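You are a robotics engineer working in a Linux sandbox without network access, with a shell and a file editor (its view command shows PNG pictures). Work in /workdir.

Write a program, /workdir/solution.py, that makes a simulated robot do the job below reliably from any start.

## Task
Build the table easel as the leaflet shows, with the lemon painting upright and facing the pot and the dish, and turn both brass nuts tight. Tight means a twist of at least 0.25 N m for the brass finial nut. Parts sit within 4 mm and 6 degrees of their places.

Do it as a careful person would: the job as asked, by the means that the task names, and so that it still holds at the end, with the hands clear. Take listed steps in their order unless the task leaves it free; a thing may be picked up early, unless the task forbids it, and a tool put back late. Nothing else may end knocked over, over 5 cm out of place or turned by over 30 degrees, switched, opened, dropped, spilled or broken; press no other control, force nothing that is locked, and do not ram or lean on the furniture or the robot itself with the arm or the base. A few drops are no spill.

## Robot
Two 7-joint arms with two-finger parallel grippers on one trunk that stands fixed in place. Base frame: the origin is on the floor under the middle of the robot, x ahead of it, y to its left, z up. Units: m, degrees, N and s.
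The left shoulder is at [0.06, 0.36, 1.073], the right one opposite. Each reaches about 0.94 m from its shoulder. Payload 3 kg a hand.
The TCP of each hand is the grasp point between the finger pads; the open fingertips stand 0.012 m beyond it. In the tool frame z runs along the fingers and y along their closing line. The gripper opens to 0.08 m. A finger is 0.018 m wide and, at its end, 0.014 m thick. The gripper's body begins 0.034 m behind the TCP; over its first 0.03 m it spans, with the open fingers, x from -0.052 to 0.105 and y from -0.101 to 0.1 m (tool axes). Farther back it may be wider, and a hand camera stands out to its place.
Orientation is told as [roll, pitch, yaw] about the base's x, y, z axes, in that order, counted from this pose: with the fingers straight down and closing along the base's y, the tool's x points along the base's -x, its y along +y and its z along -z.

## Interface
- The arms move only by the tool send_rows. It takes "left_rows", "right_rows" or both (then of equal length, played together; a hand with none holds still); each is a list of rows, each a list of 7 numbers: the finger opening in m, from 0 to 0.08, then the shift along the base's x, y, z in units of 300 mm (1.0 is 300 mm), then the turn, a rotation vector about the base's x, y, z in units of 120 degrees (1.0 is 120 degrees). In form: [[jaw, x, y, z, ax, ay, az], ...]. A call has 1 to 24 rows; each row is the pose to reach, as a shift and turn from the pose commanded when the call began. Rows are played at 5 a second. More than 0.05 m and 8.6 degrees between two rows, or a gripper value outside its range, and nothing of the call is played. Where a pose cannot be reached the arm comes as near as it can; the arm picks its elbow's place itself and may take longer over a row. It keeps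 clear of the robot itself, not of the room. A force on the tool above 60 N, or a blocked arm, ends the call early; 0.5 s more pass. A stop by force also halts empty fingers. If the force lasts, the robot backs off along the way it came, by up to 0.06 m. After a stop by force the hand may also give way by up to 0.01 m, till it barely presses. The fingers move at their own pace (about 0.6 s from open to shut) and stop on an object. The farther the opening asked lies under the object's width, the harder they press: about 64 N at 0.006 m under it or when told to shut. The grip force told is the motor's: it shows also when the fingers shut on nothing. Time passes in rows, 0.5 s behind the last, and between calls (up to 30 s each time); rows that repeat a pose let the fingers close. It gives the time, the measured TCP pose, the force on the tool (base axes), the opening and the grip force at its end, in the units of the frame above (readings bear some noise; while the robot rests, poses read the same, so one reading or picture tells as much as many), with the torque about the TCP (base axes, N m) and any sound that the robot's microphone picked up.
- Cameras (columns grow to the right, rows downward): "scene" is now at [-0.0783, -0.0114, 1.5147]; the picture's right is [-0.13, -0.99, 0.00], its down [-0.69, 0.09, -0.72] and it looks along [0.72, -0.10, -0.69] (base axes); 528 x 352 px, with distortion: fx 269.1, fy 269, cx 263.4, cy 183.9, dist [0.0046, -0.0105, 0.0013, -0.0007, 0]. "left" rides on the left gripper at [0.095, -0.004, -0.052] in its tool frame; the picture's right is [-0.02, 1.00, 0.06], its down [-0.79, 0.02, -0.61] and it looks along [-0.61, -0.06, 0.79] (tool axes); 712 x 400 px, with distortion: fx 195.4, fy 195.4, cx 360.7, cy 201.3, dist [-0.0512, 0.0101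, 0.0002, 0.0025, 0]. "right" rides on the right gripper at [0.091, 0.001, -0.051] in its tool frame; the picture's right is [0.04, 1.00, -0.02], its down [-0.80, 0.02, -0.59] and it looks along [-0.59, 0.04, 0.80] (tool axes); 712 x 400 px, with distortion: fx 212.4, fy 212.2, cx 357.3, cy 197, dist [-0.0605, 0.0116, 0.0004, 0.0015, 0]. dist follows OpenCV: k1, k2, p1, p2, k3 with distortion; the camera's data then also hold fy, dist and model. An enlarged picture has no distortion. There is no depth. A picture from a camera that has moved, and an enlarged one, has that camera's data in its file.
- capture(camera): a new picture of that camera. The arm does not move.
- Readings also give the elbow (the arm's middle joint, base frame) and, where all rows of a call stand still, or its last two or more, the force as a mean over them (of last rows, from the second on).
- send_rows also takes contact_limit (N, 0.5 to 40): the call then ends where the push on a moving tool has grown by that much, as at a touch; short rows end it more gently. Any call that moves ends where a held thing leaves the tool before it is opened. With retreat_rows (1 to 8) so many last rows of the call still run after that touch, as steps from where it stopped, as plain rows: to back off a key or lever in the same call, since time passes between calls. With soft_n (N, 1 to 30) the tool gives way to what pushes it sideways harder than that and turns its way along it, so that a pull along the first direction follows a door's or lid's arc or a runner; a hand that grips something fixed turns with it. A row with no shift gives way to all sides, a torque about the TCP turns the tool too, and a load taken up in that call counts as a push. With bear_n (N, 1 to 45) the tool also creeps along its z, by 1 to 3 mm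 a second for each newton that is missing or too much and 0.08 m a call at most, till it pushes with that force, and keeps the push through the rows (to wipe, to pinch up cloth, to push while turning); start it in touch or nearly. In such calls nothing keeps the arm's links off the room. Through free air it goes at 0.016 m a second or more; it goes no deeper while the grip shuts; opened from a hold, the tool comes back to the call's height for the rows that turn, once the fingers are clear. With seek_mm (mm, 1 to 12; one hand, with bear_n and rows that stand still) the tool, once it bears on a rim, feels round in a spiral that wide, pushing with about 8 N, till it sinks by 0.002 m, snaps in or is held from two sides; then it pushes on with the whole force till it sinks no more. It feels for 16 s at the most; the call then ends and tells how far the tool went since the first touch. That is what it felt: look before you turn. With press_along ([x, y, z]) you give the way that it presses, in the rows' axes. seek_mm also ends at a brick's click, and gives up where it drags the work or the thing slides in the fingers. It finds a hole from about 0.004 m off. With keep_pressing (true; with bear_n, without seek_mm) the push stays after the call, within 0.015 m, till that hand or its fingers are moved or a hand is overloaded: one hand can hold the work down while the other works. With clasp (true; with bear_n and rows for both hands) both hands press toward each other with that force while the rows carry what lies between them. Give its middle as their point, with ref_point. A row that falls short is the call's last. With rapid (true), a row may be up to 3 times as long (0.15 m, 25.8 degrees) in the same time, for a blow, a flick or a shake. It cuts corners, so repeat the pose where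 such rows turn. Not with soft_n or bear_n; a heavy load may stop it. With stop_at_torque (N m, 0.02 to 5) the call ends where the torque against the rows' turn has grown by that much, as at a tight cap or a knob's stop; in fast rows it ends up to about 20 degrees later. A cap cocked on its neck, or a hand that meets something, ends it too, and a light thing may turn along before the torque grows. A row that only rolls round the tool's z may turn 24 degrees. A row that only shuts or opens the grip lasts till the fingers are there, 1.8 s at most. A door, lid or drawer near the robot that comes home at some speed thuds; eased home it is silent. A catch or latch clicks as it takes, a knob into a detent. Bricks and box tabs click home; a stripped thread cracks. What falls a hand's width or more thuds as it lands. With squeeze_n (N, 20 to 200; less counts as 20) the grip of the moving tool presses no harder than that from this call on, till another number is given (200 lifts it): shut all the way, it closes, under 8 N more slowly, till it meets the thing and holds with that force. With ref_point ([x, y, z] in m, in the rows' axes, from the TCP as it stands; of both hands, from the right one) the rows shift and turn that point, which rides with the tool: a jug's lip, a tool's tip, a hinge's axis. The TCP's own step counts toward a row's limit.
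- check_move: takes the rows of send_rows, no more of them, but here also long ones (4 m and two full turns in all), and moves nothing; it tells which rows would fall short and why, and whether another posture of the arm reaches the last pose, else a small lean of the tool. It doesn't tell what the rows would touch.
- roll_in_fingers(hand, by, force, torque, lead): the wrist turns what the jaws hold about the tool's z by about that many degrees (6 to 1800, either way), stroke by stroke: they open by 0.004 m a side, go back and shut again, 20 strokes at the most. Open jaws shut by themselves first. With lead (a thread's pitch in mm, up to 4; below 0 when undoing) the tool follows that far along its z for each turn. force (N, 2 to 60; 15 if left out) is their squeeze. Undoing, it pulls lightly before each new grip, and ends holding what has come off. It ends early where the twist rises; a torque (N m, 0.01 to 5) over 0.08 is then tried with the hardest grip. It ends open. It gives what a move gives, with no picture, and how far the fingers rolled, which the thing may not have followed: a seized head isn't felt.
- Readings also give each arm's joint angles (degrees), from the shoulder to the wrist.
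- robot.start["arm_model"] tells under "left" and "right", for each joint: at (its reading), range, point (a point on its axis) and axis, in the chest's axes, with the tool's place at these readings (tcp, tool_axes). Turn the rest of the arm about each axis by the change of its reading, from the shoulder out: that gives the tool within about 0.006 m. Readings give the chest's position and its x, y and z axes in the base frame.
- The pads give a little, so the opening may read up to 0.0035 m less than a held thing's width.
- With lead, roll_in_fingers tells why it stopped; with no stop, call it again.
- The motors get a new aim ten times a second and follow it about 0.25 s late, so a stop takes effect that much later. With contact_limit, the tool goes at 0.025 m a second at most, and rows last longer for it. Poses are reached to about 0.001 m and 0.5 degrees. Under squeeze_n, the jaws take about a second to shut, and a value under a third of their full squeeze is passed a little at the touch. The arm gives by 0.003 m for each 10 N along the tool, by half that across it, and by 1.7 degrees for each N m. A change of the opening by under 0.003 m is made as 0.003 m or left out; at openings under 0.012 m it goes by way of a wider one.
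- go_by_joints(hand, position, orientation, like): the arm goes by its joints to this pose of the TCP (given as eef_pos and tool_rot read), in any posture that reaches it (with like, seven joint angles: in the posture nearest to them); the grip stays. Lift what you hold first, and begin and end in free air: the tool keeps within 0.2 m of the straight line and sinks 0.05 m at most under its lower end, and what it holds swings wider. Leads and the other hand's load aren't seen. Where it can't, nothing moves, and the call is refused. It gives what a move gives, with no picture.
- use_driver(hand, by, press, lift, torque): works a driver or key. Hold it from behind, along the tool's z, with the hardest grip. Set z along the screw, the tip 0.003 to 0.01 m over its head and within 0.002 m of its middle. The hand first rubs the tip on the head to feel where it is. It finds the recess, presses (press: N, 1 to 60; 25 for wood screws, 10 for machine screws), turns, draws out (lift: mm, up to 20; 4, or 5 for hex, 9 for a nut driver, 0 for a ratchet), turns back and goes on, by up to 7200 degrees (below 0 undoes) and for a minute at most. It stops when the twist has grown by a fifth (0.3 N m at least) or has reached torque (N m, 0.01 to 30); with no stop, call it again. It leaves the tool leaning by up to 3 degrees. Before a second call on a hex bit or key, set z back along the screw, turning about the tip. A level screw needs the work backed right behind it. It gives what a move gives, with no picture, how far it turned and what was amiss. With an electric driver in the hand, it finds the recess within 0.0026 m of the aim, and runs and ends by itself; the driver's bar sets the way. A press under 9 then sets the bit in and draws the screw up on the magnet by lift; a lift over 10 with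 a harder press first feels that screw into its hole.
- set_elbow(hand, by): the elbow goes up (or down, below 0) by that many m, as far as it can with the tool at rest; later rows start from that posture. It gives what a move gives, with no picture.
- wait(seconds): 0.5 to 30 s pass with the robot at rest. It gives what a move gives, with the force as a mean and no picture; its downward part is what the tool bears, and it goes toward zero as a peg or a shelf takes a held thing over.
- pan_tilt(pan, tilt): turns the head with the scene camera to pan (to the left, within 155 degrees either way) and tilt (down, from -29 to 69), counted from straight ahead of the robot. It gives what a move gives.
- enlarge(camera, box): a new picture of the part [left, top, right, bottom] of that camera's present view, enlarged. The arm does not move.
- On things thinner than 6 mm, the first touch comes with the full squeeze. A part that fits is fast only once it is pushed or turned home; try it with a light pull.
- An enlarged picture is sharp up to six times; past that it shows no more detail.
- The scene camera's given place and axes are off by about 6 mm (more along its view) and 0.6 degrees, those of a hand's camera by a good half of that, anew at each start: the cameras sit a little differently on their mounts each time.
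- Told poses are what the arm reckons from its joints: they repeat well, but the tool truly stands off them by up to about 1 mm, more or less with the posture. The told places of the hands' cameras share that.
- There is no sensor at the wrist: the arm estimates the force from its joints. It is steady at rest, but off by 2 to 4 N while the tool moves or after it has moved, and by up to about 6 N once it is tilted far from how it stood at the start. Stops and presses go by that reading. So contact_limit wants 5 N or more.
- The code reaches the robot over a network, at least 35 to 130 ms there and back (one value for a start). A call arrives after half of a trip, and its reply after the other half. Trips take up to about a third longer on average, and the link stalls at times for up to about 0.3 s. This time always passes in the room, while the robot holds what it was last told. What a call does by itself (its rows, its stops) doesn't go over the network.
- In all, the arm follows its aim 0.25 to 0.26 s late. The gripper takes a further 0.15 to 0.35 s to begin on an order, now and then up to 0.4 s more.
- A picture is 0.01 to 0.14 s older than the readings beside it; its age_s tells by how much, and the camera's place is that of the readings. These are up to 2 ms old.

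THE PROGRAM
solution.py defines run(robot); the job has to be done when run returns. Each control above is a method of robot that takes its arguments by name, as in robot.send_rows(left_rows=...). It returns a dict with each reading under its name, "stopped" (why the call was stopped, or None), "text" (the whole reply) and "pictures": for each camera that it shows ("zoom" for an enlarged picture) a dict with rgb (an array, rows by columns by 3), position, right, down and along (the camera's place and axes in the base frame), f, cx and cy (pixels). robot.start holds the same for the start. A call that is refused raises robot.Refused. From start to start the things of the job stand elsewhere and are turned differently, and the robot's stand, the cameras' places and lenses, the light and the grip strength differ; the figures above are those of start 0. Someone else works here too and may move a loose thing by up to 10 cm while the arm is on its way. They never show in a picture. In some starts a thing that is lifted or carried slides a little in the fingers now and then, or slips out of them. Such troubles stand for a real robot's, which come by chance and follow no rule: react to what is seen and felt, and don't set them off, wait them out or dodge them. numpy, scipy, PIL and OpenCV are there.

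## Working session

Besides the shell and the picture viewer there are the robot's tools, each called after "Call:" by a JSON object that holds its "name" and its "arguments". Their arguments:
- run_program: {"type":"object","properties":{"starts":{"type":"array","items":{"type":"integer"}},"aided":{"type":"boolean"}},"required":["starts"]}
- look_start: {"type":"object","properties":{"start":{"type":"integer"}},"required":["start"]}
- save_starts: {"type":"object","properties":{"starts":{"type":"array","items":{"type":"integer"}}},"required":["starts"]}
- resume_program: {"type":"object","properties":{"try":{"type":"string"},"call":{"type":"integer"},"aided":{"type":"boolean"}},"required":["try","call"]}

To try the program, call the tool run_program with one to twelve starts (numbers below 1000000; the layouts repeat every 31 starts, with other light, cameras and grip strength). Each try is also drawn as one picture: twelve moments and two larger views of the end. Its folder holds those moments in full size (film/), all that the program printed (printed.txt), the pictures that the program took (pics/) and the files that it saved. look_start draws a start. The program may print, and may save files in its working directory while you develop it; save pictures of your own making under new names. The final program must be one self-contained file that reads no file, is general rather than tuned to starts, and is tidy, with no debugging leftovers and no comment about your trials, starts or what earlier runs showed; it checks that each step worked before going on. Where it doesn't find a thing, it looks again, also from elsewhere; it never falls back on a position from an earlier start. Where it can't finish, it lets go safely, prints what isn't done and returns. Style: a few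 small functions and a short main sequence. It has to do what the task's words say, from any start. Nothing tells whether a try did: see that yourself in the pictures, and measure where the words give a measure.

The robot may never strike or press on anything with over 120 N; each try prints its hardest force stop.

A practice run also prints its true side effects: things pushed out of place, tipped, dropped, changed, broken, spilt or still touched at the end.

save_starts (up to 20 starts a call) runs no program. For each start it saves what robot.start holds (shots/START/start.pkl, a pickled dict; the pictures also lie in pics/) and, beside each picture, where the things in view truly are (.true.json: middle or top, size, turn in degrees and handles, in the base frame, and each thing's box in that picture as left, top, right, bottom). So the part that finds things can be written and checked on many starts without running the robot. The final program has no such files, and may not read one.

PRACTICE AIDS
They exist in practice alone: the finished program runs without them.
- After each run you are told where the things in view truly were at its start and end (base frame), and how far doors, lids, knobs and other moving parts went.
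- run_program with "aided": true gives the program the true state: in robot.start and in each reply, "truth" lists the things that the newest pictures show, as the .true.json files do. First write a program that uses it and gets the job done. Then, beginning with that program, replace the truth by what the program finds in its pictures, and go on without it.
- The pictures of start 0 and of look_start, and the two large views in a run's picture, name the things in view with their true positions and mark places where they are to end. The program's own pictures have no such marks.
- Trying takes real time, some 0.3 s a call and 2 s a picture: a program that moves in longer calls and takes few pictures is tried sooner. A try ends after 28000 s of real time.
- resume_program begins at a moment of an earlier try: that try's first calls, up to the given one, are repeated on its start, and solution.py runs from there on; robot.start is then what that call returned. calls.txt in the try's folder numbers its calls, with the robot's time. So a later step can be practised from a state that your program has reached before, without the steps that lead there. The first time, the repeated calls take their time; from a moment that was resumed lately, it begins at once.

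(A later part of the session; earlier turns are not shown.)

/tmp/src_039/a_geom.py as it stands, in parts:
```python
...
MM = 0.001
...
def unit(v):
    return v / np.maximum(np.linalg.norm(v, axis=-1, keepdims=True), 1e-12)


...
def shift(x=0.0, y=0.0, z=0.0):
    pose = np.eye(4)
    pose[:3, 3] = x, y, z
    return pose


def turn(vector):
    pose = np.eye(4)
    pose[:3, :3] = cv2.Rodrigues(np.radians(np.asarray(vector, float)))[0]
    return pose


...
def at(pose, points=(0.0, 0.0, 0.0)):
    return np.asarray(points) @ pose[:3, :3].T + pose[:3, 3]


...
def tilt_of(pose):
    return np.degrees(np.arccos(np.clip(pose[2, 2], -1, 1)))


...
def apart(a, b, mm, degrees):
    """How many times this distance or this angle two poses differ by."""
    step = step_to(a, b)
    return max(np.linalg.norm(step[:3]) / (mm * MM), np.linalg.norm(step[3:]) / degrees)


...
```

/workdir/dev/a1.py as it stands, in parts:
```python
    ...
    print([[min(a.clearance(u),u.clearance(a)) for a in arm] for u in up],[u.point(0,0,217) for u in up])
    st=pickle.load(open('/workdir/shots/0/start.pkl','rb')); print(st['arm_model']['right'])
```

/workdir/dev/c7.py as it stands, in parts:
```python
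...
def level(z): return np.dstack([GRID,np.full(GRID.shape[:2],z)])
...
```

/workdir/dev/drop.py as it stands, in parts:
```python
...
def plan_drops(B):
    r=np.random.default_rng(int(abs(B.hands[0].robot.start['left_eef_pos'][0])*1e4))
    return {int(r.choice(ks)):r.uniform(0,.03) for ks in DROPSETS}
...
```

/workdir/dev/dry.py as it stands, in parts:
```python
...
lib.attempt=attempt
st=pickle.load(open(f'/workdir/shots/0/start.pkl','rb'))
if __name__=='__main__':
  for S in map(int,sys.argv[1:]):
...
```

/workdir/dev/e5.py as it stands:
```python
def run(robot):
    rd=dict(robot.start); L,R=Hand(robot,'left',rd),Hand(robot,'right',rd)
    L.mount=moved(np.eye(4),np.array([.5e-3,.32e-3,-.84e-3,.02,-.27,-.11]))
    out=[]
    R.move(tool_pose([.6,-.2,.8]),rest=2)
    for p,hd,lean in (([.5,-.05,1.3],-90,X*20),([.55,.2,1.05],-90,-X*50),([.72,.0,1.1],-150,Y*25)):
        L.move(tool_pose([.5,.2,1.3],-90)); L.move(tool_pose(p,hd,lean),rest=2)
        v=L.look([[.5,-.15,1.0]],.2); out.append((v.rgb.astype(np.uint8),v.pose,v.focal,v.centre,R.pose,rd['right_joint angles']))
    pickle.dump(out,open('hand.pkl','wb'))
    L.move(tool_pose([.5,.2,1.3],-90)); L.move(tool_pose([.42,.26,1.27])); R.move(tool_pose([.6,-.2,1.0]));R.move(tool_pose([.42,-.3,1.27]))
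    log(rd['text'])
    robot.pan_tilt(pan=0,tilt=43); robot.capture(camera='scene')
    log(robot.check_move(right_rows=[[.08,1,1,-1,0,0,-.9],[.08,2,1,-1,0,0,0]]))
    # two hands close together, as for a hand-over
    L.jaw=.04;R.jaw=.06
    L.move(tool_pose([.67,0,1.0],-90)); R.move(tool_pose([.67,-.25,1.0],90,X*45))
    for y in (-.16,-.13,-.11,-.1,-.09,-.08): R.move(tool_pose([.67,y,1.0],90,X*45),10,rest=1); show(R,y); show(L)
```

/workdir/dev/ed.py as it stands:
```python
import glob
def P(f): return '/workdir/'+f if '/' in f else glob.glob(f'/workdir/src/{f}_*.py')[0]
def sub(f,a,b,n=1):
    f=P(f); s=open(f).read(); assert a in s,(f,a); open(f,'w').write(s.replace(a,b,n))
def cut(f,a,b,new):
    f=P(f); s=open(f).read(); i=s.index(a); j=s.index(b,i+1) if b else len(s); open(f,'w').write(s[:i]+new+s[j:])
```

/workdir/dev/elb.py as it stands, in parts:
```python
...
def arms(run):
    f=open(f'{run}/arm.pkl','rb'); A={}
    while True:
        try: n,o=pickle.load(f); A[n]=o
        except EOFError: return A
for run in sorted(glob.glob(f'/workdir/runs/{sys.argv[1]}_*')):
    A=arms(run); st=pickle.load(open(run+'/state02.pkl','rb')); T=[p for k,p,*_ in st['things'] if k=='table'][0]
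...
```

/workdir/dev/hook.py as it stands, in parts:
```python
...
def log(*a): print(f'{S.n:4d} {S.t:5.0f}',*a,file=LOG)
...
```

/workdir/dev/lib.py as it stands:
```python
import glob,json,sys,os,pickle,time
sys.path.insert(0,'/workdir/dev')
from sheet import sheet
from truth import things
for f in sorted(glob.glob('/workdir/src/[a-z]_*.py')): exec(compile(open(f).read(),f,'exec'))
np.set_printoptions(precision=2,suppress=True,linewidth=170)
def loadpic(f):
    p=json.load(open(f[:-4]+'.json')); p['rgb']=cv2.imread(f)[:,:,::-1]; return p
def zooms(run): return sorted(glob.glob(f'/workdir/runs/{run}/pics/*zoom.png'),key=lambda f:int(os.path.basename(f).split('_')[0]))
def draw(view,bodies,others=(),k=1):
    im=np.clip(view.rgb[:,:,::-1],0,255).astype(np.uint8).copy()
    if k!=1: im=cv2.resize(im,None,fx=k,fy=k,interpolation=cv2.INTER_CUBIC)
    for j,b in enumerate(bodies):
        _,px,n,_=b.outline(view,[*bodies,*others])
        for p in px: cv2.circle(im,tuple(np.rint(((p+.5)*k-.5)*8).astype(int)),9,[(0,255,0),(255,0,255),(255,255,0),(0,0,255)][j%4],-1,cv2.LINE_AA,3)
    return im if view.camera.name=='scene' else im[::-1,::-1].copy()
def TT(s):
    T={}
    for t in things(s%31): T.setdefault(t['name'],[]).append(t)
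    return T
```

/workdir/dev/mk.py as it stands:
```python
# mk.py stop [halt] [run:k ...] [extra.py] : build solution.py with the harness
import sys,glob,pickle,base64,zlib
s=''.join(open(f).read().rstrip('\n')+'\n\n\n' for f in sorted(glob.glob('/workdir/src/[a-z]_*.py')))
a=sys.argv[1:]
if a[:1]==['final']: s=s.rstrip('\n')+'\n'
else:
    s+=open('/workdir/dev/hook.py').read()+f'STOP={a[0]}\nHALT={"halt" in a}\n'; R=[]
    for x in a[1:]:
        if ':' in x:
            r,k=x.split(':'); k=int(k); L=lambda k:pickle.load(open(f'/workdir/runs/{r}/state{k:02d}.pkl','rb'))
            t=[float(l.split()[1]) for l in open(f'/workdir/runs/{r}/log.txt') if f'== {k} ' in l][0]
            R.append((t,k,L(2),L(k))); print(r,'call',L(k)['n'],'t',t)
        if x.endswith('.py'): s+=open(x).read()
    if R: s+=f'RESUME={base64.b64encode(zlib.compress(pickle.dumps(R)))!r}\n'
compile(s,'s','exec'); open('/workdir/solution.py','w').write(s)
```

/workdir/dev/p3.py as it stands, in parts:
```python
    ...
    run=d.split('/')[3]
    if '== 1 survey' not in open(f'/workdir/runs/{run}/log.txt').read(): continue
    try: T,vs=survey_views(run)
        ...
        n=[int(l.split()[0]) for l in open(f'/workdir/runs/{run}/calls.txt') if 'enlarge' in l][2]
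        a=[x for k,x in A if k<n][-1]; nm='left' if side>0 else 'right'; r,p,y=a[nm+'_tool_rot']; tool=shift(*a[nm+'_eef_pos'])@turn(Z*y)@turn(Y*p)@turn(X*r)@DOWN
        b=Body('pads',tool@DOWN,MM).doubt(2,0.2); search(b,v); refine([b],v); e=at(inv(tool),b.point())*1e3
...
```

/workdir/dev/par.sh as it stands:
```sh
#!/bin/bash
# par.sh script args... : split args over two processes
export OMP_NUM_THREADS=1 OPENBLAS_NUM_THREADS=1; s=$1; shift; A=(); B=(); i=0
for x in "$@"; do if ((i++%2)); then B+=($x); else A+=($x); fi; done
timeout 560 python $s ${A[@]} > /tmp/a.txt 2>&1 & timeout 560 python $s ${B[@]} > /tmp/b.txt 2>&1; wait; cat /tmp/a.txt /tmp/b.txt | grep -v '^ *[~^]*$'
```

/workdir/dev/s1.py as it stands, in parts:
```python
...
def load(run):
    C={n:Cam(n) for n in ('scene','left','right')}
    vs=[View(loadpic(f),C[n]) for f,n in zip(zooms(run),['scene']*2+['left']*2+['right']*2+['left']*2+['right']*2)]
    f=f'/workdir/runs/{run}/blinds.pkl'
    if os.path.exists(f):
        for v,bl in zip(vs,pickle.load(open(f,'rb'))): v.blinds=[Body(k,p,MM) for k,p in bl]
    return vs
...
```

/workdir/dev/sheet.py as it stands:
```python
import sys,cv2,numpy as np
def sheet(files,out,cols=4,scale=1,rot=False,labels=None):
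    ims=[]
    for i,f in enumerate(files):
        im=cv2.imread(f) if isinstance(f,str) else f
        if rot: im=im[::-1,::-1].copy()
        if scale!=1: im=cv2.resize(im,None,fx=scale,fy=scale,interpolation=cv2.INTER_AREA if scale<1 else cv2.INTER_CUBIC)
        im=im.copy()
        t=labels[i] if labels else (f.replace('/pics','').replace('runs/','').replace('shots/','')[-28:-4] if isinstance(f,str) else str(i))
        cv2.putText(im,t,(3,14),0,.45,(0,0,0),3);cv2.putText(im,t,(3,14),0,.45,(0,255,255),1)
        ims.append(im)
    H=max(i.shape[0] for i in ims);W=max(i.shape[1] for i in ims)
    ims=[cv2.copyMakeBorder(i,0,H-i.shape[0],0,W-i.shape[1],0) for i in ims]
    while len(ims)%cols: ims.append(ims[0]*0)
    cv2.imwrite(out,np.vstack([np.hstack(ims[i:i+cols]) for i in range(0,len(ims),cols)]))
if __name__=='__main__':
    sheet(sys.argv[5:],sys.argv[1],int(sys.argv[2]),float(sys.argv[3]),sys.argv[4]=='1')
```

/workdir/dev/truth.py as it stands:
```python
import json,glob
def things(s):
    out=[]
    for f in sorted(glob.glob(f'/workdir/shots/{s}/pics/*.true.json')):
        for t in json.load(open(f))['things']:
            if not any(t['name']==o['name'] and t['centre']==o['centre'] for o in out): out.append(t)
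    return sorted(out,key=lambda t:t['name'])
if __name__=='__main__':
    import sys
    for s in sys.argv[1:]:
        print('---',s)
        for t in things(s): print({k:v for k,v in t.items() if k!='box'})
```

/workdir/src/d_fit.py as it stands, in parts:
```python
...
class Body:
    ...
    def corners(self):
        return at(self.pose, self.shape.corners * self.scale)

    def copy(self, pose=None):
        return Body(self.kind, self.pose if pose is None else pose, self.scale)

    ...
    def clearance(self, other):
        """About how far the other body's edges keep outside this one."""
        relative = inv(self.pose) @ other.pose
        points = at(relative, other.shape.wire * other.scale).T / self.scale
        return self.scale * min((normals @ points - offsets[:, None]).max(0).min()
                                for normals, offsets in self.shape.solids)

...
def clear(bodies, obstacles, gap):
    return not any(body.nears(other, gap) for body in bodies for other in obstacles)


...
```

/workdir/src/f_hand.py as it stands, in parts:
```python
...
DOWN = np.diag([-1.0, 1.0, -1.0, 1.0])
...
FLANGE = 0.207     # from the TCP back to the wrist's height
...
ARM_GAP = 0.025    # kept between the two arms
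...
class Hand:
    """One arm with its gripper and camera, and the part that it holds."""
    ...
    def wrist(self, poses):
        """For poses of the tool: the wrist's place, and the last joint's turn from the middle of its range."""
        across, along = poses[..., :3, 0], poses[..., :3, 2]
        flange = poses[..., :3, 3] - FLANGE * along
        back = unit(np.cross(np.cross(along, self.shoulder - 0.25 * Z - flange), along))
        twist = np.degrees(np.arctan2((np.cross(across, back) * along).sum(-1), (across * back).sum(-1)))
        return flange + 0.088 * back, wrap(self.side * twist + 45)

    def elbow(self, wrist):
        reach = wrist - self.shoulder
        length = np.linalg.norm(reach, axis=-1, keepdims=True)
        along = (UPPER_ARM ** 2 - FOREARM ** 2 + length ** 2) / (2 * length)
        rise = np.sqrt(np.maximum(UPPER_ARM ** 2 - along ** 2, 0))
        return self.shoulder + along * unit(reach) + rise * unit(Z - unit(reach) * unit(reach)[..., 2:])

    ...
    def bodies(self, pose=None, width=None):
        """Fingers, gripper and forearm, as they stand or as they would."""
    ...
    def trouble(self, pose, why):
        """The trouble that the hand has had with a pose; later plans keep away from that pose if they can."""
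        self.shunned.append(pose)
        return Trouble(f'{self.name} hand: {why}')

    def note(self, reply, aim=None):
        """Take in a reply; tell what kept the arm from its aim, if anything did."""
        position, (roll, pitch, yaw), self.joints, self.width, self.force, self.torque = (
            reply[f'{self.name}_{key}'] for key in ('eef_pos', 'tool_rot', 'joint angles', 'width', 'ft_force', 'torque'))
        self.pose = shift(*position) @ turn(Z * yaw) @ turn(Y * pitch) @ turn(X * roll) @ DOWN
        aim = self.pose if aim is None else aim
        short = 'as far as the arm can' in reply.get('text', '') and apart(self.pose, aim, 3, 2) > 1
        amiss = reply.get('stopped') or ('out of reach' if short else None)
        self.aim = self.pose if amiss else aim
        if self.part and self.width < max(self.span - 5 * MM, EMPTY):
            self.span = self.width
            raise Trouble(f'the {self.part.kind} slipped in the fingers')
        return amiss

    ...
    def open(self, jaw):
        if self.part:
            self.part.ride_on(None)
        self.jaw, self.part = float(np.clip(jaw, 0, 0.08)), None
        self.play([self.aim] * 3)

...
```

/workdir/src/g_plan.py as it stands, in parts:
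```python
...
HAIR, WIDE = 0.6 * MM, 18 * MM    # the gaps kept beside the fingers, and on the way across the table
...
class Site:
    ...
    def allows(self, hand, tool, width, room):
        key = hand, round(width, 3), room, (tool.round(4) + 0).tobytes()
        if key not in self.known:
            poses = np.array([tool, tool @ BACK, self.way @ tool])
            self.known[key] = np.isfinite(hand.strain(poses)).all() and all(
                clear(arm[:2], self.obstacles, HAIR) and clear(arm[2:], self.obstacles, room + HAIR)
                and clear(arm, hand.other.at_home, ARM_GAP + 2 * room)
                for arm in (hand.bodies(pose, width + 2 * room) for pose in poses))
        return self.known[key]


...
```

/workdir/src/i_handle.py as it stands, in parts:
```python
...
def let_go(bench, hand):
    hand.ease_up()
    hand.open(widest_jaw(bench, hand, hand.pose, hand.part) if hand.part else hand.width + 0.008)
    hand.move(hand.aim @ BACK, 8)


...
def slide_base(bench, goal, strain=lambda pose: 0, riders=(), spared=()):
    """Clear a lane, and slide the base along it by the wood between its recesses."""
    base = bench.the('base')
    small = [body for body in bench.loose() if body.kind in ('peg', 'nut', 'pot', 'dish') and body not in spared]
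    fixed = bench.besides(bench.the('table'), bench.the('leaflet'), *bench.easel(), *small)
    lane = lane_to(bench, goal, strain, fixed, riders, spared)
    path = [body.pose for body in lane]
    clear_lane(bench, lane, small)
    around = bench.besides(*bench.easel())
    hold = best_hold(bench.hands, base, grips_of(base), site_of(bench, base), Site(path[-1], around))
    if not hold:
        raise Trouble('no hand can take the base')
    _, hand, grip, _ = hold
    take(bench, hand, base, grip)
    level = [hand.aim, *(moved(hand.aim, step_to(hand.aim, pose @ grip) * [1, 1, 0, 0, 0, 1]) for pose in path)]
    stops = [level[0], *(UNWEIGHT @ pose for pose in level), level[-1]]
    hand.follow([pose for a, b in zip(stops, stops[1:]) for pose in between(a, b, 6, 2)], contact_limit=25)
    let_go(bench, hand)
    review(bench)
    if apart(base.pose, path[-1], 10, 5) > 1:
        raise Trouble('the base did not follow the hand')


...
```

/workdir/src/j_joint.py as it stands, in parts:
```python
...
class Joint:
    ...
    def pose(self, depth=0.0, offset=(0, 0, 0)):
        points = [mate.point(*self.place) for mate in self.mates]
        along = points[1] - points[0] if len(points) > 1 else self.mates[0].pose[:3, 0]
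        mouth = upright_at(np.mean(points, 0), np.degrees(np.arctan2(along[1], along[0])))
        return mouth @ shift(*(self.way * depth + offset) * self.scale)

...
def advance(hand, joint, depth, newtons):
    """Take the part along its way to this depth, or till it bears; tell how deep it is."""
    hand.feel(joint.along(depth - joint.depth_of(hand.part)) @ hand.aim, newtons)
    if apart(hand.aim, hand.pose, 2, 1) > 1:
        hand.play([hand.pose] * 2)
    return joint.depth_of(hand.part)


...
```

```bash
cd /workdir/dev && cat > fa.py <<'E'
from lib import *
import glob
np.set_printoptions(precision=1,suppress=True,linewidth=200)
st=pickle.load(open('/workdir/shots/0/start.pkl','rb'))
class R0:
    def __init__(s,st): s.start=st
    def capture(s,camera): return s.start
H=[Hand(R0(st),n) for n in ('left','right')]
def fk(n,q):
    M=st['arm_model'][n]; J=M['joints'] if 'joints' in M else M; T=shift(0,0,1.0728); out=[]
    for j,a in zip(J,q):
        p,ax=np.array(j['point']),np.array(j['axis']); out.append((at(T,p),T[:3,:3]@ax))
        T=T@shift(*p)@turn(ax*(a-j['at']))@shift(*-p)
    return out,at(T,np.array(M['tcp']))
if __name__=='__main__':
  E=[]
  for d in sorted(glob.glob('/workdir/runs/04[57]_*')):
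    f=open(d+'/arm.pkl','rb'); prev={}
    while 1:
        try: n,o=pickle.load(f)
        except EOFError: break
        for h in H:
            pos=o[h.name+'_eef_pos']; r,p,y=o[h.name+'_tool_rot']
            if h.name in prev and np.linalg.norm(np.subtract(pos,prev[h.name]))<.01: continue
            prev[h.name]=pos; P=shift(*pos)@turn(Z*y)@turn(Y*p)@turn(X*r)@DOWN
            F=h.bodies(P,0)[3]
            if F.corners()[:,2].min()>1.0: continue
            J,t=fk(h.name,o[h.name+'_joint angles']); c=np.array(pos)-t
            (p5,a5),(p6,a6)=J[4],J[5]; w=p5+a5*((p6-p5)@a5)+c
            a6=a6*np.sign(a6@F.pose[:3,1]); a5=a5*np.sign(a5@F.pose[:3,2])
            G=shift(*w); G[:3,:3]=np.c_[np.cross(a6,a5),a6,a5]
            pts=np.array([(0,0,0),(0,.13,0),(0,-.06,0),(0,.11,.15)])
            e=(at(G,pts)-at(F.pose,pts))*1e3
            E.append([*np.linalg.norm(e,axis=1),tilt_of(P@DOWN),o[h.name+'_joint angles'][2],h.side])
            if d.endswith('182') and n==301 or d.endswith('182') and n==298: print(n,e)
  E=np.array(E); print(len(E))
  for lo,hi in ((0,8),(8,22),(22,38),(38,70)):
    m=(E[:,4]>=lo)&(E[:,4]<hi); print(lo,hi,m.sum(),[np.percentile(E[m,:4],q,axis=0) for q in (50,90,99)],np.percentile(abs(E[m,5]),[50,90,99]))
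E
python fa.py
```

```text
Traceback (most recent call last):
  File "/workdir/dev/fa.py", line 28, in <module>
    J,t=fk(h.name,o[h.name+'_joint angles']); c=np.array(pos)-t
        ~~^^^^^^^^^^^^^^^^^^^^^^^^^^^^^^^^^^
  File "/workdir/dev/fa.py", line 12, in fk
    p,ax=np.array(j['point']),np.array(j['axis']); out.append((at(T,p),T[:3,:3]@ax))
                  ~^^^^^^^^^
TypeError: string indices must be integers, not 'str'
```

```bash
cd /workdir/dev && python -c "
import pickle;m=pickle.load(open('/workdir/shots/0/start.pkl','rb'))['arm_model'];print({k:str(v)[:90] for k,v in m['left'].items()})"; python - <<'E'
s=open('fa.py').read()
s=s.replace("J=M['joints'] if 'joints' in M else M;","J=[dict(point=p,axis=a,at=t) for p,a,t in zip(M['point'],M['axis'],M['at'])];")
open('fa.py','w').write(s)
E
python fa.py
```

```text
{'at': '[31.74, -15.08, 9.47, 132.18, 2.69, 62.72, 39.62]', 'range': '[[-164.0, 164.0], [-99.0, 99.0], [-164.0, 164.0], [6.0, 174.0], [-164.0, 164.0], [-33.0, 1', 'point': '[[0.06, 0.36, 0.0], [0.06, 0.36, 0.0], [-0.0099, 0.4032, 0.3051], [0.0498, 0.3504, 0.3263]', 'axis': '[[0.0, 0.0, -1.0], [0.526, 0.8505, 0.0], [0.2213, -0.1368, -0.9656], [0.654, 0.7553, 0.042', 'slides': '[False, False, False, False, False, False, False]', 'tcp': '[0.4071, 0.0496, 0.0166]', 'tool_axes': '[[-1.0, 0.0005, -0.0007], [0.0005, 1.0, 0.0008], [0.0007, 0.0008, -1.0]]'}
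298 [[  7.1  59.6  20.7]
 [ 79.4  33.   74.3]
 [-26.3  71.9  -4. ]
 [ 94.6   7.1  73.2]]
301 [[  6.7  58.3  21.1]
 [ 76.9  32.2  74.8]
 [-25.7  70.4  -3.7]
 [ 92.7   5.1  73.2]]
3681
0 8 1820 [array([ 1.8,  3.5,  2.4, 31.9]), array([10.7, 18.8, 12.8, 41.8]), array([26.7, 47.8, 32.3, 72.3])] [ 1.5  8.3 20.7]
8 22 652 [array([11.3, 17.6, 12.5, 34.3]), array([28. , 44. , 30.9, 57.6]), array([45.4, 78.3, 54.1, 87.4])] [ 6.5 19.2 27.1]
22 38 962 [array([33.9, 55.4, 39. , 25.1]), array([48.7, 80.2, 59.3, 68.4]), array([ 62.1, 107.1,  75.5, 110. ])] [24.1 34.7 55.9]
38 70 247 [array([ 76.3, 132.6,  84.6, 138.1]), array([ 87.4, 160.5,  97.4, 166.1]), array([ 91. , 175.3, 101.6, 183.4])] [50.2 59.6 68.7]
```

```bash
cd /workdir/dev && cat > fb.py <<'E'
from fa import *
D=[]
for d in sorted(glob.glob('/workdir/runs/04[57]_*')):
    f=open(d+'/arm.pkl','rb'); prev={}
    Hd=[(int(l.split()[0]),int(l.split()[3])) for l in open(d+'/log.txt') if ' == ' in l]
    while 1:
        try: n,o=pickle.load(f)
        except EOFError: break
        for h in H:
            pos=o[h.name+'_eef_pos']; r,p,y=o[h.name+'_tool_rot']
            if h.name in prev and np.linalg.norm(np.subtract(pos,prev[h.name]))<.01: continue
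            prev[h.name]=pos; P=shift(*pos)@turn(Z*y)@turn(Y*p)@turn(X*r)@DOWN
            if pos[2]>1.0: continue
            q=o[h.name+'_joint angles']; J,t=fk(h.name,q); c=np.array(pos)-t
            (p5,a5),(p6,a6)=J[4],J[5]; w=p5+a5*((p6-p5)@a5)+c
            D.append(dict(side=h.side,P=P,w=w,a5=a5,a6=a6,q=q,c=c,el=o[h.name+'_elbow'],k=[k for m,k in Hd if m<=n][-1],d=d[-12:],n=n))
pickle.dump(D,open('/tmp/D.pkl','wb'))
print(len(D),np.percentile([np.linalg.norm(x['c'])*1e3 for x in D],[50,99]))
R=[]
for x in D:
    h=H[x['side']<0]; P=x['P']; w,tw=h.wrist(P); fl=at(P,-FLANGE*Z); u=unit((fl-h.shoulder)*[1,1,0]); v=np.cross(Z,u)*-h.side
    R.append([np.degrees(np.arctan2(P[:3,2]@u,-P[2,2])),np.degrees(np.arcsin(P[:3,2]@v)),x['q'][6]-(tw-45),x['q'][2],x['q'][4],x['q'][5]])
R=np.array(R)
print('rows: forward lean; cols: inward lean; twist error median(10,90) q3 q5')
for f0,f1 in zip([-60,-10,10,20,27,35],[-10,10,20,27,35,70]):
    s=f'{f0:4d} '
    for g0,g1 in zip([-70,-15,-5,5,15,30],[-15,-5,5,15,30,70]):
        m=(R[:,0]>=f0)&(R[:,0]<f1)&(R[:,1]>=g0)&(R[:,1]<g1)
        s+=f'| n{m.sum():<4d} {np.median(R[m,2]):4.0f}({np.percentile(R[m,2],10):4.0f},{np.percentile(R[m,2],90):4.0f}){np.median(R[m,3]):4.0f}{np.median(R[m,4]):4.0f}' if m.sum() else '|'+' '*30
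    print(s)
E
python fb.py
```

```text
6847 [0.7 1.5]
rows: forward lean; cols: inward lean; twist error median(10,90) q3 q5
 -60 |                              |                              | n112    -0(  -2,   4)   7  -1| n115    -8( -13,  -4)   9   6| n176   -21( -25, -14)  20  17| n42    -21( -31, -18)  21  20
 -10 | n61     24(   5,  34) -27 -23| n82      8(   3,  18)  -4  -8| n3814    0(  -5,   3)   0   0| n551    -8( -13,  -4)   6   8| n291   -17( -21,  -8)  17  15| n80    -33( -38, -29)  32  32
  10 | n296    26(  17,  33) -26 -24| n89     10(   3,  19)  -9 -11| n179     2(  -7,   6)  -3  -1| n67    -12( -22,   1)   5  13| n34    -32( -36, -24)  25  28| n75    -48( -56, -41)  46  47
  20 | n116    29(  18,  37) -28 -26| n66     18(   7,  21) -19 -17| n26      3(  -7,  11)  -3  -2| n26    -15( -37,  -1)   8  17| n8     -24( -26,  10)  31  20| n111   -56( -60, -51)  53  54
  27 | n153    25(  -9,  29) -31 -20| n137    12(  -5,  20) -16 -10| n29     -1(  -8,   2)   1   1| n61     -8( -39,  -4)  16   4|                              | n21    -60( -62,   5)  60  53
  35 | n13     15( -16,  16) -32  -2| n12      7(   2,  10) -11  -5|                              |                              |                              | n4       5(   4,   6)  62 -30
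```

```bash
cd /workdir/dev && cat > fc.py <<'E'
from fa import *
D=pickle.load(open('/tmp/D.pkl','rb'))
P=np.array([x['P'] for x in D]); W=np.array([x['w'] for x in D]); A5=np.array([x['a5'] for x in D]); EL=np.array([x['el'] for x in D]); S=np.array([H[x['side']<0].shoulder for x in D]); Q=np.array([x['q'] for x in D]); side=np.array([x['side'] for x in D]); K=np.array([x['k'] for x in D])
lean=np.degrees(np.arccos(-P[:,2,2].clip(-1,1))); z=P[:,:3,2]; fl=P[:,:3,3]-FLANGE*z
def model(c):
    back=unit(np.cross(np.cross(z,S+c*Z-fl),z)); return fl+.088*back,back
if __name__=='__main__':
  for c in (-.25,0,.15,.25,.3,.35,.45):
    w,b=model(c); e=np.linalg.norm(w-W,axis=1)*1e3
    print(c,*[np.percentile(e[(lean>=lo)&(lean<hi)],[50,90,99]) for lo,hi in ((0,8),(8,22),(22,38),(38,70))])
  w,b=model(.25); e=np.linalg.norm(w-W,axis=1)*1e3
  for i in np.argsort(-e)[:400:16]: print(D[i]['d'],D[i]['n'],K[i],side[i],round(e[i]),round(lean[i]),Q[i])
E
python fc.py
```

```text
-0.25 [ 1.7 10.  22.8] [11.8 27.6 43.7] [33.5 49.7 69.9] [74.2 86.9 91. ]
0 [ 1.4  8.1 22.6] [ 7.2 18.8 33.3] [20.1 33.3 51.4] [50.4 60.1 64. ]
0.15 [ 1.3  7.7 22.4] [ 3.9 14.3 29.1] [13.1 28.8 47. ] [34.5 42.8 62.9]
0.25 [ 1.3  7.4 22.3] [ 3.2 11.8 28.3] [ 6.4 25.5 54.6] [22.9 31.9 76.8]
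0.3 [ 1.3  7.3 22.2] [ 3.  10.4 28.1] [ 4.  27.1 60.6] [17.  29.3 83.1]
0.35 [ 1.3  7.2 21.9] [ 2.9 10.1 27.7] [ 4.1 29.8 65.2] [10.9 34.7 90.1]
0.45 [ 1.3  7.3 21.7] [ 3.7  9.6 27. ] [ 9.7 37.1 75.3] [  5.1  61.9 103. ]
045_start142 353 6 -1 95 30 [ -15.    42.5   38.6  118.2   75.9  -15.2 -100.2]
045_start145 587 9 1 70 40 [ 78.3  48.5 -33.8 114.   30.5  -7.5  15.8]
045_start138 558 8 -1 54 30 [ 42.9  32.1 -16.  139.1  22.9 -17.5   7.5]
047_start186 773 9 1 47 35 [ 72.9  47.  -30.2 112.5  20.5  -2.4  21.3]
047_start182 785 9 1 41 35 [ 66.3  30.5 -28.2 134.   13.8 -12.4  16.3]
047_start185 608 9 1 39 35 [ 70.6  45.9 -28.3 114.6  13.3  -5.3  26. ]
047_start180 446 8 -1 37 30 [ 73.4  44.7 -50.8 135.1  13.4  14.6  79.4]
045_start145 724 10 -1 34 39 [-31.1  11.8  41.5 133.8  59.7  29.8 -93.9]
047_start183 321 6 -1 32 1 [ 39.2  33.1 -24.7 125.2  30.9  28.4  19.9]
045_start141 1070 14 -1 30 48 [ -26.1   24.6   42.8  122.8   60.    31.1 -117.1]
045_start138 560 8 -1 29 30 [ 60.4  15.9 -45.  141.9 -36.3  -2.5  55.6]
045_start141 807 10 -1 29 52 [ -40.5   21.4   51.9  126.2   61.1   36.6 -120.3]
045_start142 359 6 -1 28 30 [ 27.3   9.6 -11.8 128.   33.1  15.8 -43.5]
047_start181 1280 18 -1 27 42 [  59.5   49.3  -31.4  111.2   -1.7  -12.5 -130.2]
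045_start137 76 2 -1 27 0 [ 36.   23.9 -22.8 137.8  24.4  21.9 -38.5]
045_start147 684 10 -1 26 52 [ -37.4   43.8   54.   122.5   54.4   18.5 -125. ]
045_start146 873 14 -1 26 48 [ -26.5   30.8   47.2  119.4   54.    25.5 -112.4]
047_start186 68 2 -1 25 0 [ 40.9  24.9 -21.4 135.6  23.1  22.8 -30.4]
045_start145 353 6 -1 25 1 [  4.6  26.7 -11.8 138.2  23.2  17.2   2.1]
047_start183 842 12 1 24 2 [ 29.8  37.3 -20.  114.1  23.3  30.3 -12. ]
045_start137 884 14 -1 24 48 [ -48.3   32.7   61.6  128.6   52.    18.2 -113. ]
047_start180 872 12 1 24 0 [ 31.2  36.6 -20.6 115.1  23.2  32.2  -3.3]
047_start183 1061 14 -1 23 48 [ -28.8   34.9   50.7  119.8   50.2   21.4 -110.9]
045_start147 599 9 1 22 34 [ 70.4  41.9 -30.6 112.4   3.5   2.   34.4]
045_start143 1213 15 -1 22 43 [ -32.    24.5   48.4  123.7   48.3   28.1 -107. ]
```

```bash
cd /workdir/dev && cat > fd.py <<'E'
from fc import *
A6=np.array([x['a6'] for x in D])
pts=np.array([(0,0,0),(0,.13,0),(0,-.06,0),(0,.11,.15)])
def err(w,al):
    inward=side[:,None]*unit(np.cross(w-P[:,:3,3],z)); x=unit(np.cross(inward,al)); y=np.cross(al,x)
    a6=A6*np.sign((A6*y).sum(1))[:,None]; a5=A5*np.sign((A5*al).sum(1))[:,None]
    e=np.stack([np.linalg.norm((w+p[1]*y+p[2]*al)-(W+p[1]*a6+p[2]*a5),axis=1) for p in pts],1)*1e3
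    return [np.percentile(e[(lean>=lo)&(lean<hi)][:,[1,3]],[50,90],axis=0).T.ravel().round() for lo,hi in ((0,8),(8,22),(22,38),(38,70))]
def up(w): return unit(np.where(side[:,None]>0,H[0].elbow(w),H[1].elbow(w))-w)
for c in (-.25,.3,.35):
    w,b=model(c); al=up(w); print(c,'up  ',*err(w,al))
    n=np.cross(z,b); print(c,'proj',*err(w,unit(al-n*(al*n).sum(1)[:,None])))
E
python fd.py; grep -n "wrist(" ../src/*.py
```

```text
-0.25 up   [ 3. 15. 32. 40.] [17. 39. 36. 54.] [51. 81. 30. 78.] [130. 159. 136. 165.]
-0.25 proj [ 3. 18. 32. 44.] [21. 49. 46. 80.] [ 60.  89.  72. 112.] [132. 155. 163. 176.]
0.3 up   [ 2. 13. 32. 39.] [ 5. 17. 33. 41.] [11. 54. 40. 82.] [ 25.  50.  68. 105.]
0.3 proj [ 2. 13. 32. 39.] [ 5. 18. 33. 42.] [ 7. 48. 39. 78.] [ 30.  52.  78. 107.]
0.35 up   [ 2. 13. 32. 39.] [ 5. 16. 33. 41.] [10. 58. 43. 80.] [ 17.  63.  64. 107.]
0.35 proj [ 2. 13. 32. 39.] [ 5. 18. 33. 42.] [ 7. 53. 42. 81.] [ 20.  62.  69. 106.]
../src/f_hand.py:81:    def wrist(self, poses):
../src/f_hand.py:98:        wrist, twist = self.wrist(poses)
../src/f_hand.py:114:        wrist, _ = self.wrist(pose)
../src/f_hand.py:159:        wrist, twist = self.wrist(pose)
../src/j_joint.py:127:        if (np.isfinite(cost) and free.wrist(pose)[0][0] > 0.2 and clear(bodies, arm, 0.05)
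```

```bash
cd /workdir/dev && python - <<'E'
from ed import *
sub('f','''    def wrist(self, poses):
        """For poses of the tool: the wrist's place, and the last joint's turn from the middle of its range."""
''','''    def wrist(self, poses, rise=-0.25):
        """For poses of the tool: the wrist's place, and the last joint's turn from the middle of its range.

        The wrist lies off the tool's axis toward a point this high over the shoulder; that sets the arm's posture.
        """
''')
sub('f','self.shoulder - 0.25 * Z - flange','self.shoulder + rise * Z - flange')
sub('f','wrist, _ = self.wrist(pose)','wrist, _ = self.wrist(pose, 0.3)')
sub('f','''        short = 'as far as the arm can' in reply.get('text', '') and apart(self.pose, aim, 3, 2) > 1
        amiss = reply.get('stopped') or ('out of reach' if short else None)
        self.aim = self.pose if amiss else aim
''','''        excuse = reply.get('text', '') if apart(self.pose, aim, 3, 2) > 1 else ''
        amiss = reply.get('stopped') or ('out of reach' if 'as far as the arm can' in excuse else None)
        self.aim = self.pose if amiss or 'leant on' in excuse else aim
        if 'leant on' in excuse:
            raise self.trouble(aim, 'the arm met something')
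''')
sub('g','''                clear(arm[:2], self.obstacles, HAIR) and clear(arm[2:], self.obstacles, room + HAIR)
                and clear(arm, hand.other.at_home, ARM_GAP + 2 * room)
''','''                clear(arm[:2], self.obstacles, HAIR) and clear(arm[2:3], self.obstacles, room + HAIR)
                and clear(arm[3:], self.obstacles, 0.008 + 3 * room) and clear(arm, hand.other.at_home, ARM_GAP + 2 * room)
''')
sub('i','for pose in level), level[-1]]','for pose in level), shift(0, 0, 1.5 * MM) @ level[-1]]')
E
python mk.py 99; cat > dsum.sh <<'E'
#!/bin/bash
awk '{s=$1" "$2" "$3; n=0; for(i=4;i<=NF;i++){ if($i ~ /^[LR][a-z][a-z][0-9]/) n++; if($i ~ /!|FAIL|noobs/ && $i !~ /gr-upright|advance.feel|let_go.open/) s=s" "$i}; print s, "n"n}' $1 | tr '\n' ';'; grep FAIL $1 | sed -E 's/![^ ]*//g' | cut -c1-700
E
chmod +x dsum.sh; cp /tmp/dryA.txt /tmp/dryA0.txt; cp /tmp/dryB.txt /tmp/dryB0.txt; ./par.sh dry.py $(seq 0 15) > /tmp/dryA.txt; ./dsum.sh /tmp/dryA0.txt; echo; ./dsum.sh /tmp/dryA.txt
```

```text
0 41s 1285 n29;2 40s 1149 n26;4 44s 1151 n27;6 62s 1250 !gr-pot n29;8 38s 1185 n27;10 50s 1342 n33;12 56s 1289 !gr-peg n31;14 65s 1254 n29;1 41s 1212 n28;3 43s 1237 n29;5 56s 1212 n27;7 67s 1244 n29;9 37s 1136 n27;11 60s 1175 n27;13 37s 1191 n27;15 35s 1082 n24;
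0 44s 782 FAIL n18;2 32s 686 FAIL n16;4 28s 617 FAIL n14;6 49s 250 FAIL n6;8 38s 1193 n27;10 48s 843 FAIL n22;12 99s 438 FAIL n11;14 61s 1296 n30;1 43s 1243 n29;3 39s 785 FAIL n19;5 50s 702 FAIL n15;7 52s 779 FAIL n19;9 36s 695 FAIL n16;11 78s 1212 n27;13 46s 1229 n27;15 39s 1128 n25;0 44s 782 Rpe0 Rnu0 Lba10 [0.62 -0.06 -143] Rup15 Rup25 Rbr5 Rbr30 Rbr5 Rbr20 Lba0 [0.64 -0.02 -103] Rpe0 Rpe40 Lup10   Lpe40 Rup5   Lle20 Lle0 Rle52 [(array([   0.66,   -0.03,    0.96, -103.  ,   -0.  ,   -0.  ,    0.  ]), 0.13854450299615995, []), (array([   0.66,   -0.03,    0.98, -103.  ,   -0.  ,   -0.  ,    0.  ]), 0.13854450299656726, []), (array([ 0.54,  0.33,  1.18,  0.  ,  0.  , -0.  ,  0.  ]), 3.0464408359374935, []), (array([ 0.54,  0.33,  1.23,  0.  ,  0.  , -0.  ,  0.  ]), 2.502633095171438, []), (array([ 0.54,  0.33,  1.28,  0.  ,  0.  , -0.  ,  0.  ]), 1.3944277282891562, [])] FAIL fit ('ledge', 0) left hand: there is no clear way
2 32s 686 Rpe0 Lba0 [0.62 -0.06 -143] Rup25 Rup25 Rbr5 Rbr20 Rbr0 Rbr20 Lba0 [0.64 -0.02 -103] Rpe35 Lup15   Rpe0 Lpe40 Rup5   Lle0 Rle52 [(array([   0.66,   -0.03,    0.95, -103.  ,    0.  ,   -0.  ,    0.  ]), 0.13853651342268775, []), (array([   0.66,   -0.03,    0.97, -103.  ,    0.  ,   -0.  ,    0.  ]), 0.13853651342299517, []), (array([ 0.54,  0.33,  1.18,  0.  ,  0.  , -0.  ,  0.  ]), 3.0464408359374935, []), (array([ 0.54,  0.33,  1.23,  0.  ,  0.  , -0.  ,  0.  ]), 2.502633095171438, []), (array([ 0.54,  0.33,  1.28,  0.  ,  0.  , -0.  ,  0.  ]), 1.3944277282891562, [])] FAIL fit ('ledge', 0) left hand: there is no clear way
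4 28s 617 Rpe0 Rnu0 Lba0 [0.61 -0.04 -143] Rup0 Rup0 Rbr20 Rbr20 Lba0 [0.64 -0.02 -103] Rpe30 Lup15     Rpe0 Lpe35 Rup10   Lle25 [(array([ 0.66, -0.28,  1.07, 90.  , 25.  , -0.  ,  0.  ]), 0.8777001460101632, []), (array([ 0.66, -0.28,  1.1 , 90.  , 25.  , -0.  ,  0.  ]), 0.8598446080669307, []), (array([  0.64,  -0.15,   0.94,  77.  ,  50.67, -11.7 ,   0.  ]), 6.1156293800338855, []), (array([  0.64,  -0.15,   0.99,  77.  ,  50.67, -11.7 ,   0.  ]), 5.563927439270939, []), (array([  0.64,  -0.15,   1.04,  77.  ,  50.67, -11.7 ,   0.  ]), 4.448367654364482, [('gripper', 'forearm')])] FAIL fit ('ledge', 0) right hand: there is no clear way
6 49s 250 Lpe0 Rpe0 Rdi0 Lba0 [0.62 -0.06 -143] Rup20 Rup25 FAIL fit ('brace', -1) no grip on the brace serves
10 48s 843 Rpe0 Rpe0 Rnu0 Lba0 [0.62 -0.06 -143] Rpo5 Rbr40 Rup30 Rup35 Rbr5 Rbr30 Lba0 Rbr20 Rbr20 Lba0 [0.64 -0.02 -103] Rpe30 Rpe35 Lup10   Rpe0 Lpe35 Rup10   Lle0 Rle52 [(array([   0.66,   -0.03,    0.95, -103.  ,    0.  ,   -0.  ,    0.  ]), 0.13854450299606483, []), (array([   0.66,   -0.03,    0.97, -103.  ,    0.  ,   -0.  ,    0.  ]), 0.1385445029963694, []), (array([ 0.54,  0.33,  1.18,  0.  ,  0.  , -0.  ,  0.  ]), 3.0464408359374935, []), (array([ 0.54,  0.33,  1.23,  0.  ,  0.  , -0.  ,  0.  ]), 2.502633095171438, []), (array([ 0.54,  0.33,  1.28,  0.  ,  0.  , -0.  ,  0.  ]), 1.3944277282891562, [])] FAIL fit ('ledge', 0) left hand: there is no clear way
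12 99s 438 Rpe0 Rpe0 Rnu0 Rnu0 Lba5 [0.60 -0.04 -143] Rup10 Rup15 Rbr10 Rbr20 Rbr5 Rbr35 FAIL slide_base  the peg is in the way, and no hand can take it
3 39s 785 Lpe0 Rnu0 Rnu0 Lba0 [0.62 -0.06 -143] Rup30 Rup30 Lba0 Rbr5 Rbr25 Rbr5 Rbr30 Lba0 [0.64 -0.02 -103] Rpe40 Lup10   Lpe0 Lpe35 Rup10   Lle0 Rle52 [(array([   0.66,   -0.03,    0.96, -103.  ,    0.  ,   -0.  ,    0.  ]), 0.1385285213436056, []), (array([   0.66,   -0.03,    0.99, -103.  ,    0.  ,   -0.  ,    0.  ]), 0.13852852134403207, []), (array([ 0.54,  0.33,  1.18,  0.  ,  0.  , -0.  ,  0.  ]), 3.0464408359374935, []), (array([ 0.54,  0.33,  1.23,  0.  ,  0.  , -0.  ,  0.  ]), 2.502633095171438, []), (array([ 0.54,  0.33,  1.28,  0.  ,  0.  , -0.  ,  0.  ]), 1.3944277282891562, [])] FAIL fit ('ledge', 0) left hand: there is no clear way
5 50s 702 Rpe25 Lba0 [0.60 0.07 -151] Rup5 Rup10 Lbr0 Rbr25 Rbr10 Rbr20 Lba0 [0.61 0.05 -103] Rpe30 Lup15     Rpe0 Lpe35 Rup10   Lle0 [(array([ 0.63, -0.21,  1.04, 90.  , 10.  , -0.  ,  0.  ]), 0.2633909197677436, []), (array([ 0.63, -0.21,  1.07, 90.  , 10.  , -0.  ,  0.  ]), 0.25914789503686253, []), (array([  0.61,  -0.07,   0.94,  77.  ,  50.67, -11.7 ,   0.  ]), 6.103473755326034, []), (array([  0.61,  -0.07,   0.99,  77.  ,  50.67, -11.7 ,   0.  ]), 5.550300633757246, []), (array([  0.61,  -0.07,   1.04,  77.  ,  50.67, -11.7 ,   0.  ]), 4.435108916763644, [])] FAIL fit ('ledge', 0) right hand: there is no clear way
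7 52s 779 Rpe0 Rdi0 Rnu0 Lba5 [0.62 -0.06 -143] Rup10 Rup15 Rbr0 Rbr20 Rbr0 Rbr25 Lba0 [0.64 -0.02 -103] Lpe20 Rpe40 Lup10   Rpe5 Lpe30 Rup20      Lle0 Rle52 [(array([   0.66,   -0.03,    0.95, -103.  ,    0.  ,   -0.  ,    0.  ]), 0.1385524900647588, []), (array([   0.66,   -0.03,    0.97, -103.  ,    0.  ,   -0.  ,    0.  ]), 0.13855249006506054, []), (array([ 0.54,  0.33,  1.18,  0.  ,  0.  , -0.  ,  0.  ]), 3.0464408359374935, []), (array([ 0.54,  0.33,  1.23,  0.  ,  0.  , -0.  ,  0.  ]), 2.502633095171438, []), (array([ 0.54,  0.33,  1.28,  0.  ,  0.  , -0.  ,  0.  ]), 1.3944277282891562, [])] FAIL fit ('ledge', 0) left hand: there is no clear way
9 36s 695 Rnu0 Lba5 [0.62 -0.06 -143] Rup0 Rup5 Rbr15 Rbr5 Rbr35 Rnu5 Lba0 [0.64 -0.02 -103] Rpe0 Rpe30 Lup15     Rpe10 Lpe30 Rup20     Lle25 [(array([ 0.66, -0.28,  1.07, 90.  , 25.  , -0.  ,  0.  ]), 0.8788603272576706, []), (array([ 0.66, -0.28,  1.1 , 90.  , 25.  , -0.  ,  0.  ]), 0.8605196765233446, []), (array([  0.64,  -0.15,   0.94,  77.  ,  50.67, -11.7 ,   0.  ]), 6.116040882641212, []), (array([  0.64,  -0.15,   0.99,  77.  ,  50.67, -11.7 ,   0.  ]), 5.564318570111073, []), (array([  0.64,  -0.15,   1.04,  77.  ,  50.67, -11.7 ,   0.  ]), 4.44873811913247, [('gripper', 'forearm')])] FAIL fit ('ledge', 0) right hand: there is no clear way
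```

```bash
cd /workdir/dev && ./par.sh dry.py $(seq 16 30) > /tmp/dryB.txt; ./dsum.sh /tmp/dryB0.txt; echo; ./dsum.sh /tmp/dryB.txt
```

```text
16 46s 1304 !fo-upright n32;18 37s 1243 n28;20 40s 1181 !gr-pot !fo-upright n27;22 32s 1072 n24;24 47s 1345 !gr-rack n32;26 79s 1280 n30;28 39s 1267 n29;30 47s 1122 n26;17 43s 1205 n27;19 41s 1243 n29;21 50s 1307 n29;23 41s 1193 n27;25 41s 1281 n29;27 39s 1245 n29;29 49s 1194 !gr-rack n27;
16 56s 1291 n31;18 47s 747 FAIL n17;20 51s 1221 n28;22 38s 1083 n24;24 65s 1355 n32;26 44s 806 FAIL n20;28 40s 1247 n29;30 54s 1126 n26;17 49s 1223 n27;19 30s 390 FAIL n10;21 60s 1305 n29;23 63s 1210 n27;25 44s 1268 n29;27 47s 1255 n29;29 33s 668 FAIL n15;18 47s 747 Rpe5 Rnu0 Lba0 [0.62 -0.06 -143] Rup30 Rup25 Rbr10 Rbr30 Rbr5 Rbr35 Lba0 [0.64 -0.02 -103] Rpe30 Lup15     Rpe0 Lpe35 Rup10   Lle0 Rle52 [(array([   0.66,   -0.03,    0.95, -103.  ,    0.  ,   -0.  ,    0.  ]), 0.13858441331526347, []), (array([   0.66,   -0.03,    0.98, -103.  ,    0.  ,   -0.  ,    0.  ]), 0.1385844133155909, []), (array([ 0.54,  0.33,  1.18,  0.  ,  0.  , -0.  ,  0.  ]), 3.0464408359374935, []), (array([ 0.54,  0.33,  1.23,  0.  ,  0.  , -0.  ,  0.  ]), 2.502633095171438, []), (array([ 0.54,  0.33,  1.28,  0.  ,  0.  , -0.  ,  0.  ]), 1.3944277282891562, [])] FAIL fit ('ledge', 0) left hand: there is no clear way
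26 44s 806 Rpe0 Rnu0 Rnu0 Lba0 [0.62 -0.06 -143] Rup5 Rup5 Rbr5 Rbr20 Lba0 Rbr10 Rbr30 Lba0 [0.64 -0.01 -111] Rpe10 Rpe30 Lup15      Rpe0 Lpe30 Rup20      Lle5 Rle52 [(array([   0.66,   -0.01,    0.95, -111.  ,   -4.67,    1.79,    0.  ]), 0.18693735440189382, []), (array([   0.66,   -0.01,    0.97, -111.  ,   -4.67,    1.79,    0.  ]), 0.18650642588288785, []), (array([ 0.54,  0.33,  1.18,  0.  ,  0.  , -0.  ,  0.  ]), 3.0464408359374935, []), (array([ 0.54,  0.33,  1.23,  0.  ,  0.  , -0.  ,  0.  ]), 2.502633095171438, []), (array([ 0.54,  0.33,  1.28,  0.  ,  0.  , -0.  ,  0.  ]), 1.3944277282891562, [])] FAIL fit ('ledge', 0) left hand: there is no clear way
19 30s 390 Rpe0 Rnu0 Lnu0 Lba0 [0.62 -0.06 -143] Rup35 Rup30 Lba0 Rbr10 Rbr30 Lba0 FAIL fit ('brace', 1) no grip on the brace serves
29 33s 668 Rnu0 Lba0 [0.61 0.02 -151]  Lup15  Rup20 Rbr5 Rbr45   Rbr5 Rbr20 Lba0 [0.62 0.01 -111] Rpe30 Lup20     Rpe0 Lpe30  Rup15      Lle0 FAIL fit ('ledge', 0) the right hand cannot hold the ledge
```

```bash
cd /workdir/dev && cat > fe.py <<'E'
from fa import *
def arm(h,o):
    pos=o[h.name+'_eef_pos']; r,p,y=o[h.name+'_tool_rot']; P=shift(*pos)@turn(Z*y)@turn(Y*p)@turn(X*r)@DOWN
    Bs=h.bodies(P,o[h.name+'_width']); F=Bs[3]
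    J,t=fk(h.name,o[h.name+'_joint angles']); (p5,a5),(p6,a6)=J[4],J[5]; w=p5+a5*((p6-p5)@a5)+np.array(pos)-t
    a6=a6*np.sign(a6@F.pose[:3,1]); al=unit(np.array(o[h.name+'_elbow'])-w); x=unit(np.cross(a6,al))
    G=shift(*w); G[:3,:3]=np.c_[x,a6,np.cross(x,a6)]
    return Bs[2:3]+[F.copy(G)],Bs[2:]
gap=lambda A,B:min((max(a.clearance(b),-1)*1e3,a.kind[:2]+b.kind[:2]) for a in A for b in B)
gap2=lambda A,B:min((min(a.clearance(b),b.clearance(a))*1e3,a.kind[:2]+b.kind[:2]) for a in A for b in B)
for d in sorted(glob.glob(f'/workdir/runs/{sys.argv[1]}_*')):
    f=open(d+'/arm.pkl','rb'); Hd=[(int(l.split()[0]),int(l.split()[3])) for l in open(d+'/log.txt') if ' == ' in l]; best={}
    while 1:
        try: n,o=pickle.load(f)
        except EOFError: break
        if np.linalg.norm(np.subtract(o['left_eef_pos'],o['right_eef_pos']))>.42: continue
        (L,Lm),(R,Rm)=arm(H[0],o),arm(H[1],o); k=[k for m,k in Hd if m<=n][-1]
        g,w=gap2(L,R)
        if g<best.get(k,(22,))[0]: best[k]=(g,w,gap2(Lm,Rm)[0])
    print(d[-3:],*[f'{k}:{g:.0f}{w}({m:.0f})' for k,(g,w,m) in best.items()])
E
python fe.py '04[57]'; grep -n "def clearance" -A22 ../src/d_fit.py
```

```text
136 8:0fogr(0) 9:5grfo(6) 10:20fofo(13)
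137 8:-0fogr(-0) 9:11grfo(13)
138 8:-3fogr(-3) 9:19grfo(22) 10:18fofo(15)
139 8:9fofo(10) 9:-5grfo(-3)
140 8:5fogr(5) 9:10grgr(10)
141 8:-2fogr(-2) 9:7grfo(7)
142 8:-0fogr(-0) 9:11grgr(11) 10:21fofo(11)
143 8:0fofo(-1) 9:16grgr(16) 10:15fofo(12)
144 8:1fofo(1) 9:16grgr(16) 10:17fofo(18)
145 8:-4fofo(-1) 9:4grgr(4) 10:9fofo(5)
146 8:-0fofo(2) 9:-2grfo(-1)
147 8:3fogr(3) 9:11grgr(11) 10:20fofo(13)
179 8:4fogr(4) 9:15grgr(15) 10:20fofo(17)
180 8:1fogr(1) 9:3grfo(4)
181 8:-12fogr(-12) 9:15grgr(15)
182 8:4fogr(4) 9:14grfo(14)
183 8:-4fogr(-4) 9:16grfo(15) 10:21fofo(12)
184 8:-5fofo(-6) 9:16grfo(16)
185 8:-4fogr(-4) 9:11grfo(13)
186 8:-1fofo(1) 9:8grfo(9)
58:    def clearance(self, other):
59-        """About how far the other body's edges keep outside this one."""
60-        relative = inv(self.pose) @ other.pose
61-        points = at(relative, other.shape.wire * other.scale).T / self.scale
62-        return self.scale * min((normals @ points - offsets[:, None]).max(0).min()
63-                                for normals, offsets in self.shape.solids)
64-
65-    def nears(self, other, gap):
66-        distance = np.linalg.norm(self.middle() - other.middle())
67-        return (distance < self.shape.radius * self.scale + other.shape.radius * other.scale + gap
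68-                and (other.clearance(self) < gap or self.clearance(other) < gap))
69-
70-    def hides(self, eye, points, margin):
71-        """Which points lie behind this body, grown by the margin (mm)."""
72-        start = self.local(eye)
73-        rays = self.local(points) - start
74-        hidden = np.zeros(len(points), bool)
75-        for normals, offsets in self.shape.solids:
76-            rate = normals @ rays.T + 1e-9
77-            reach = (offsets + margin - normals @ start)[:, None] / rate
78-            enter = np.where(rate < 0, reach, 0).max(0)
79-            leave = np.where(rate >= 0, reach, 1).min(0)
80-            hidden |= enter < np.minimum(leave, 1)
```

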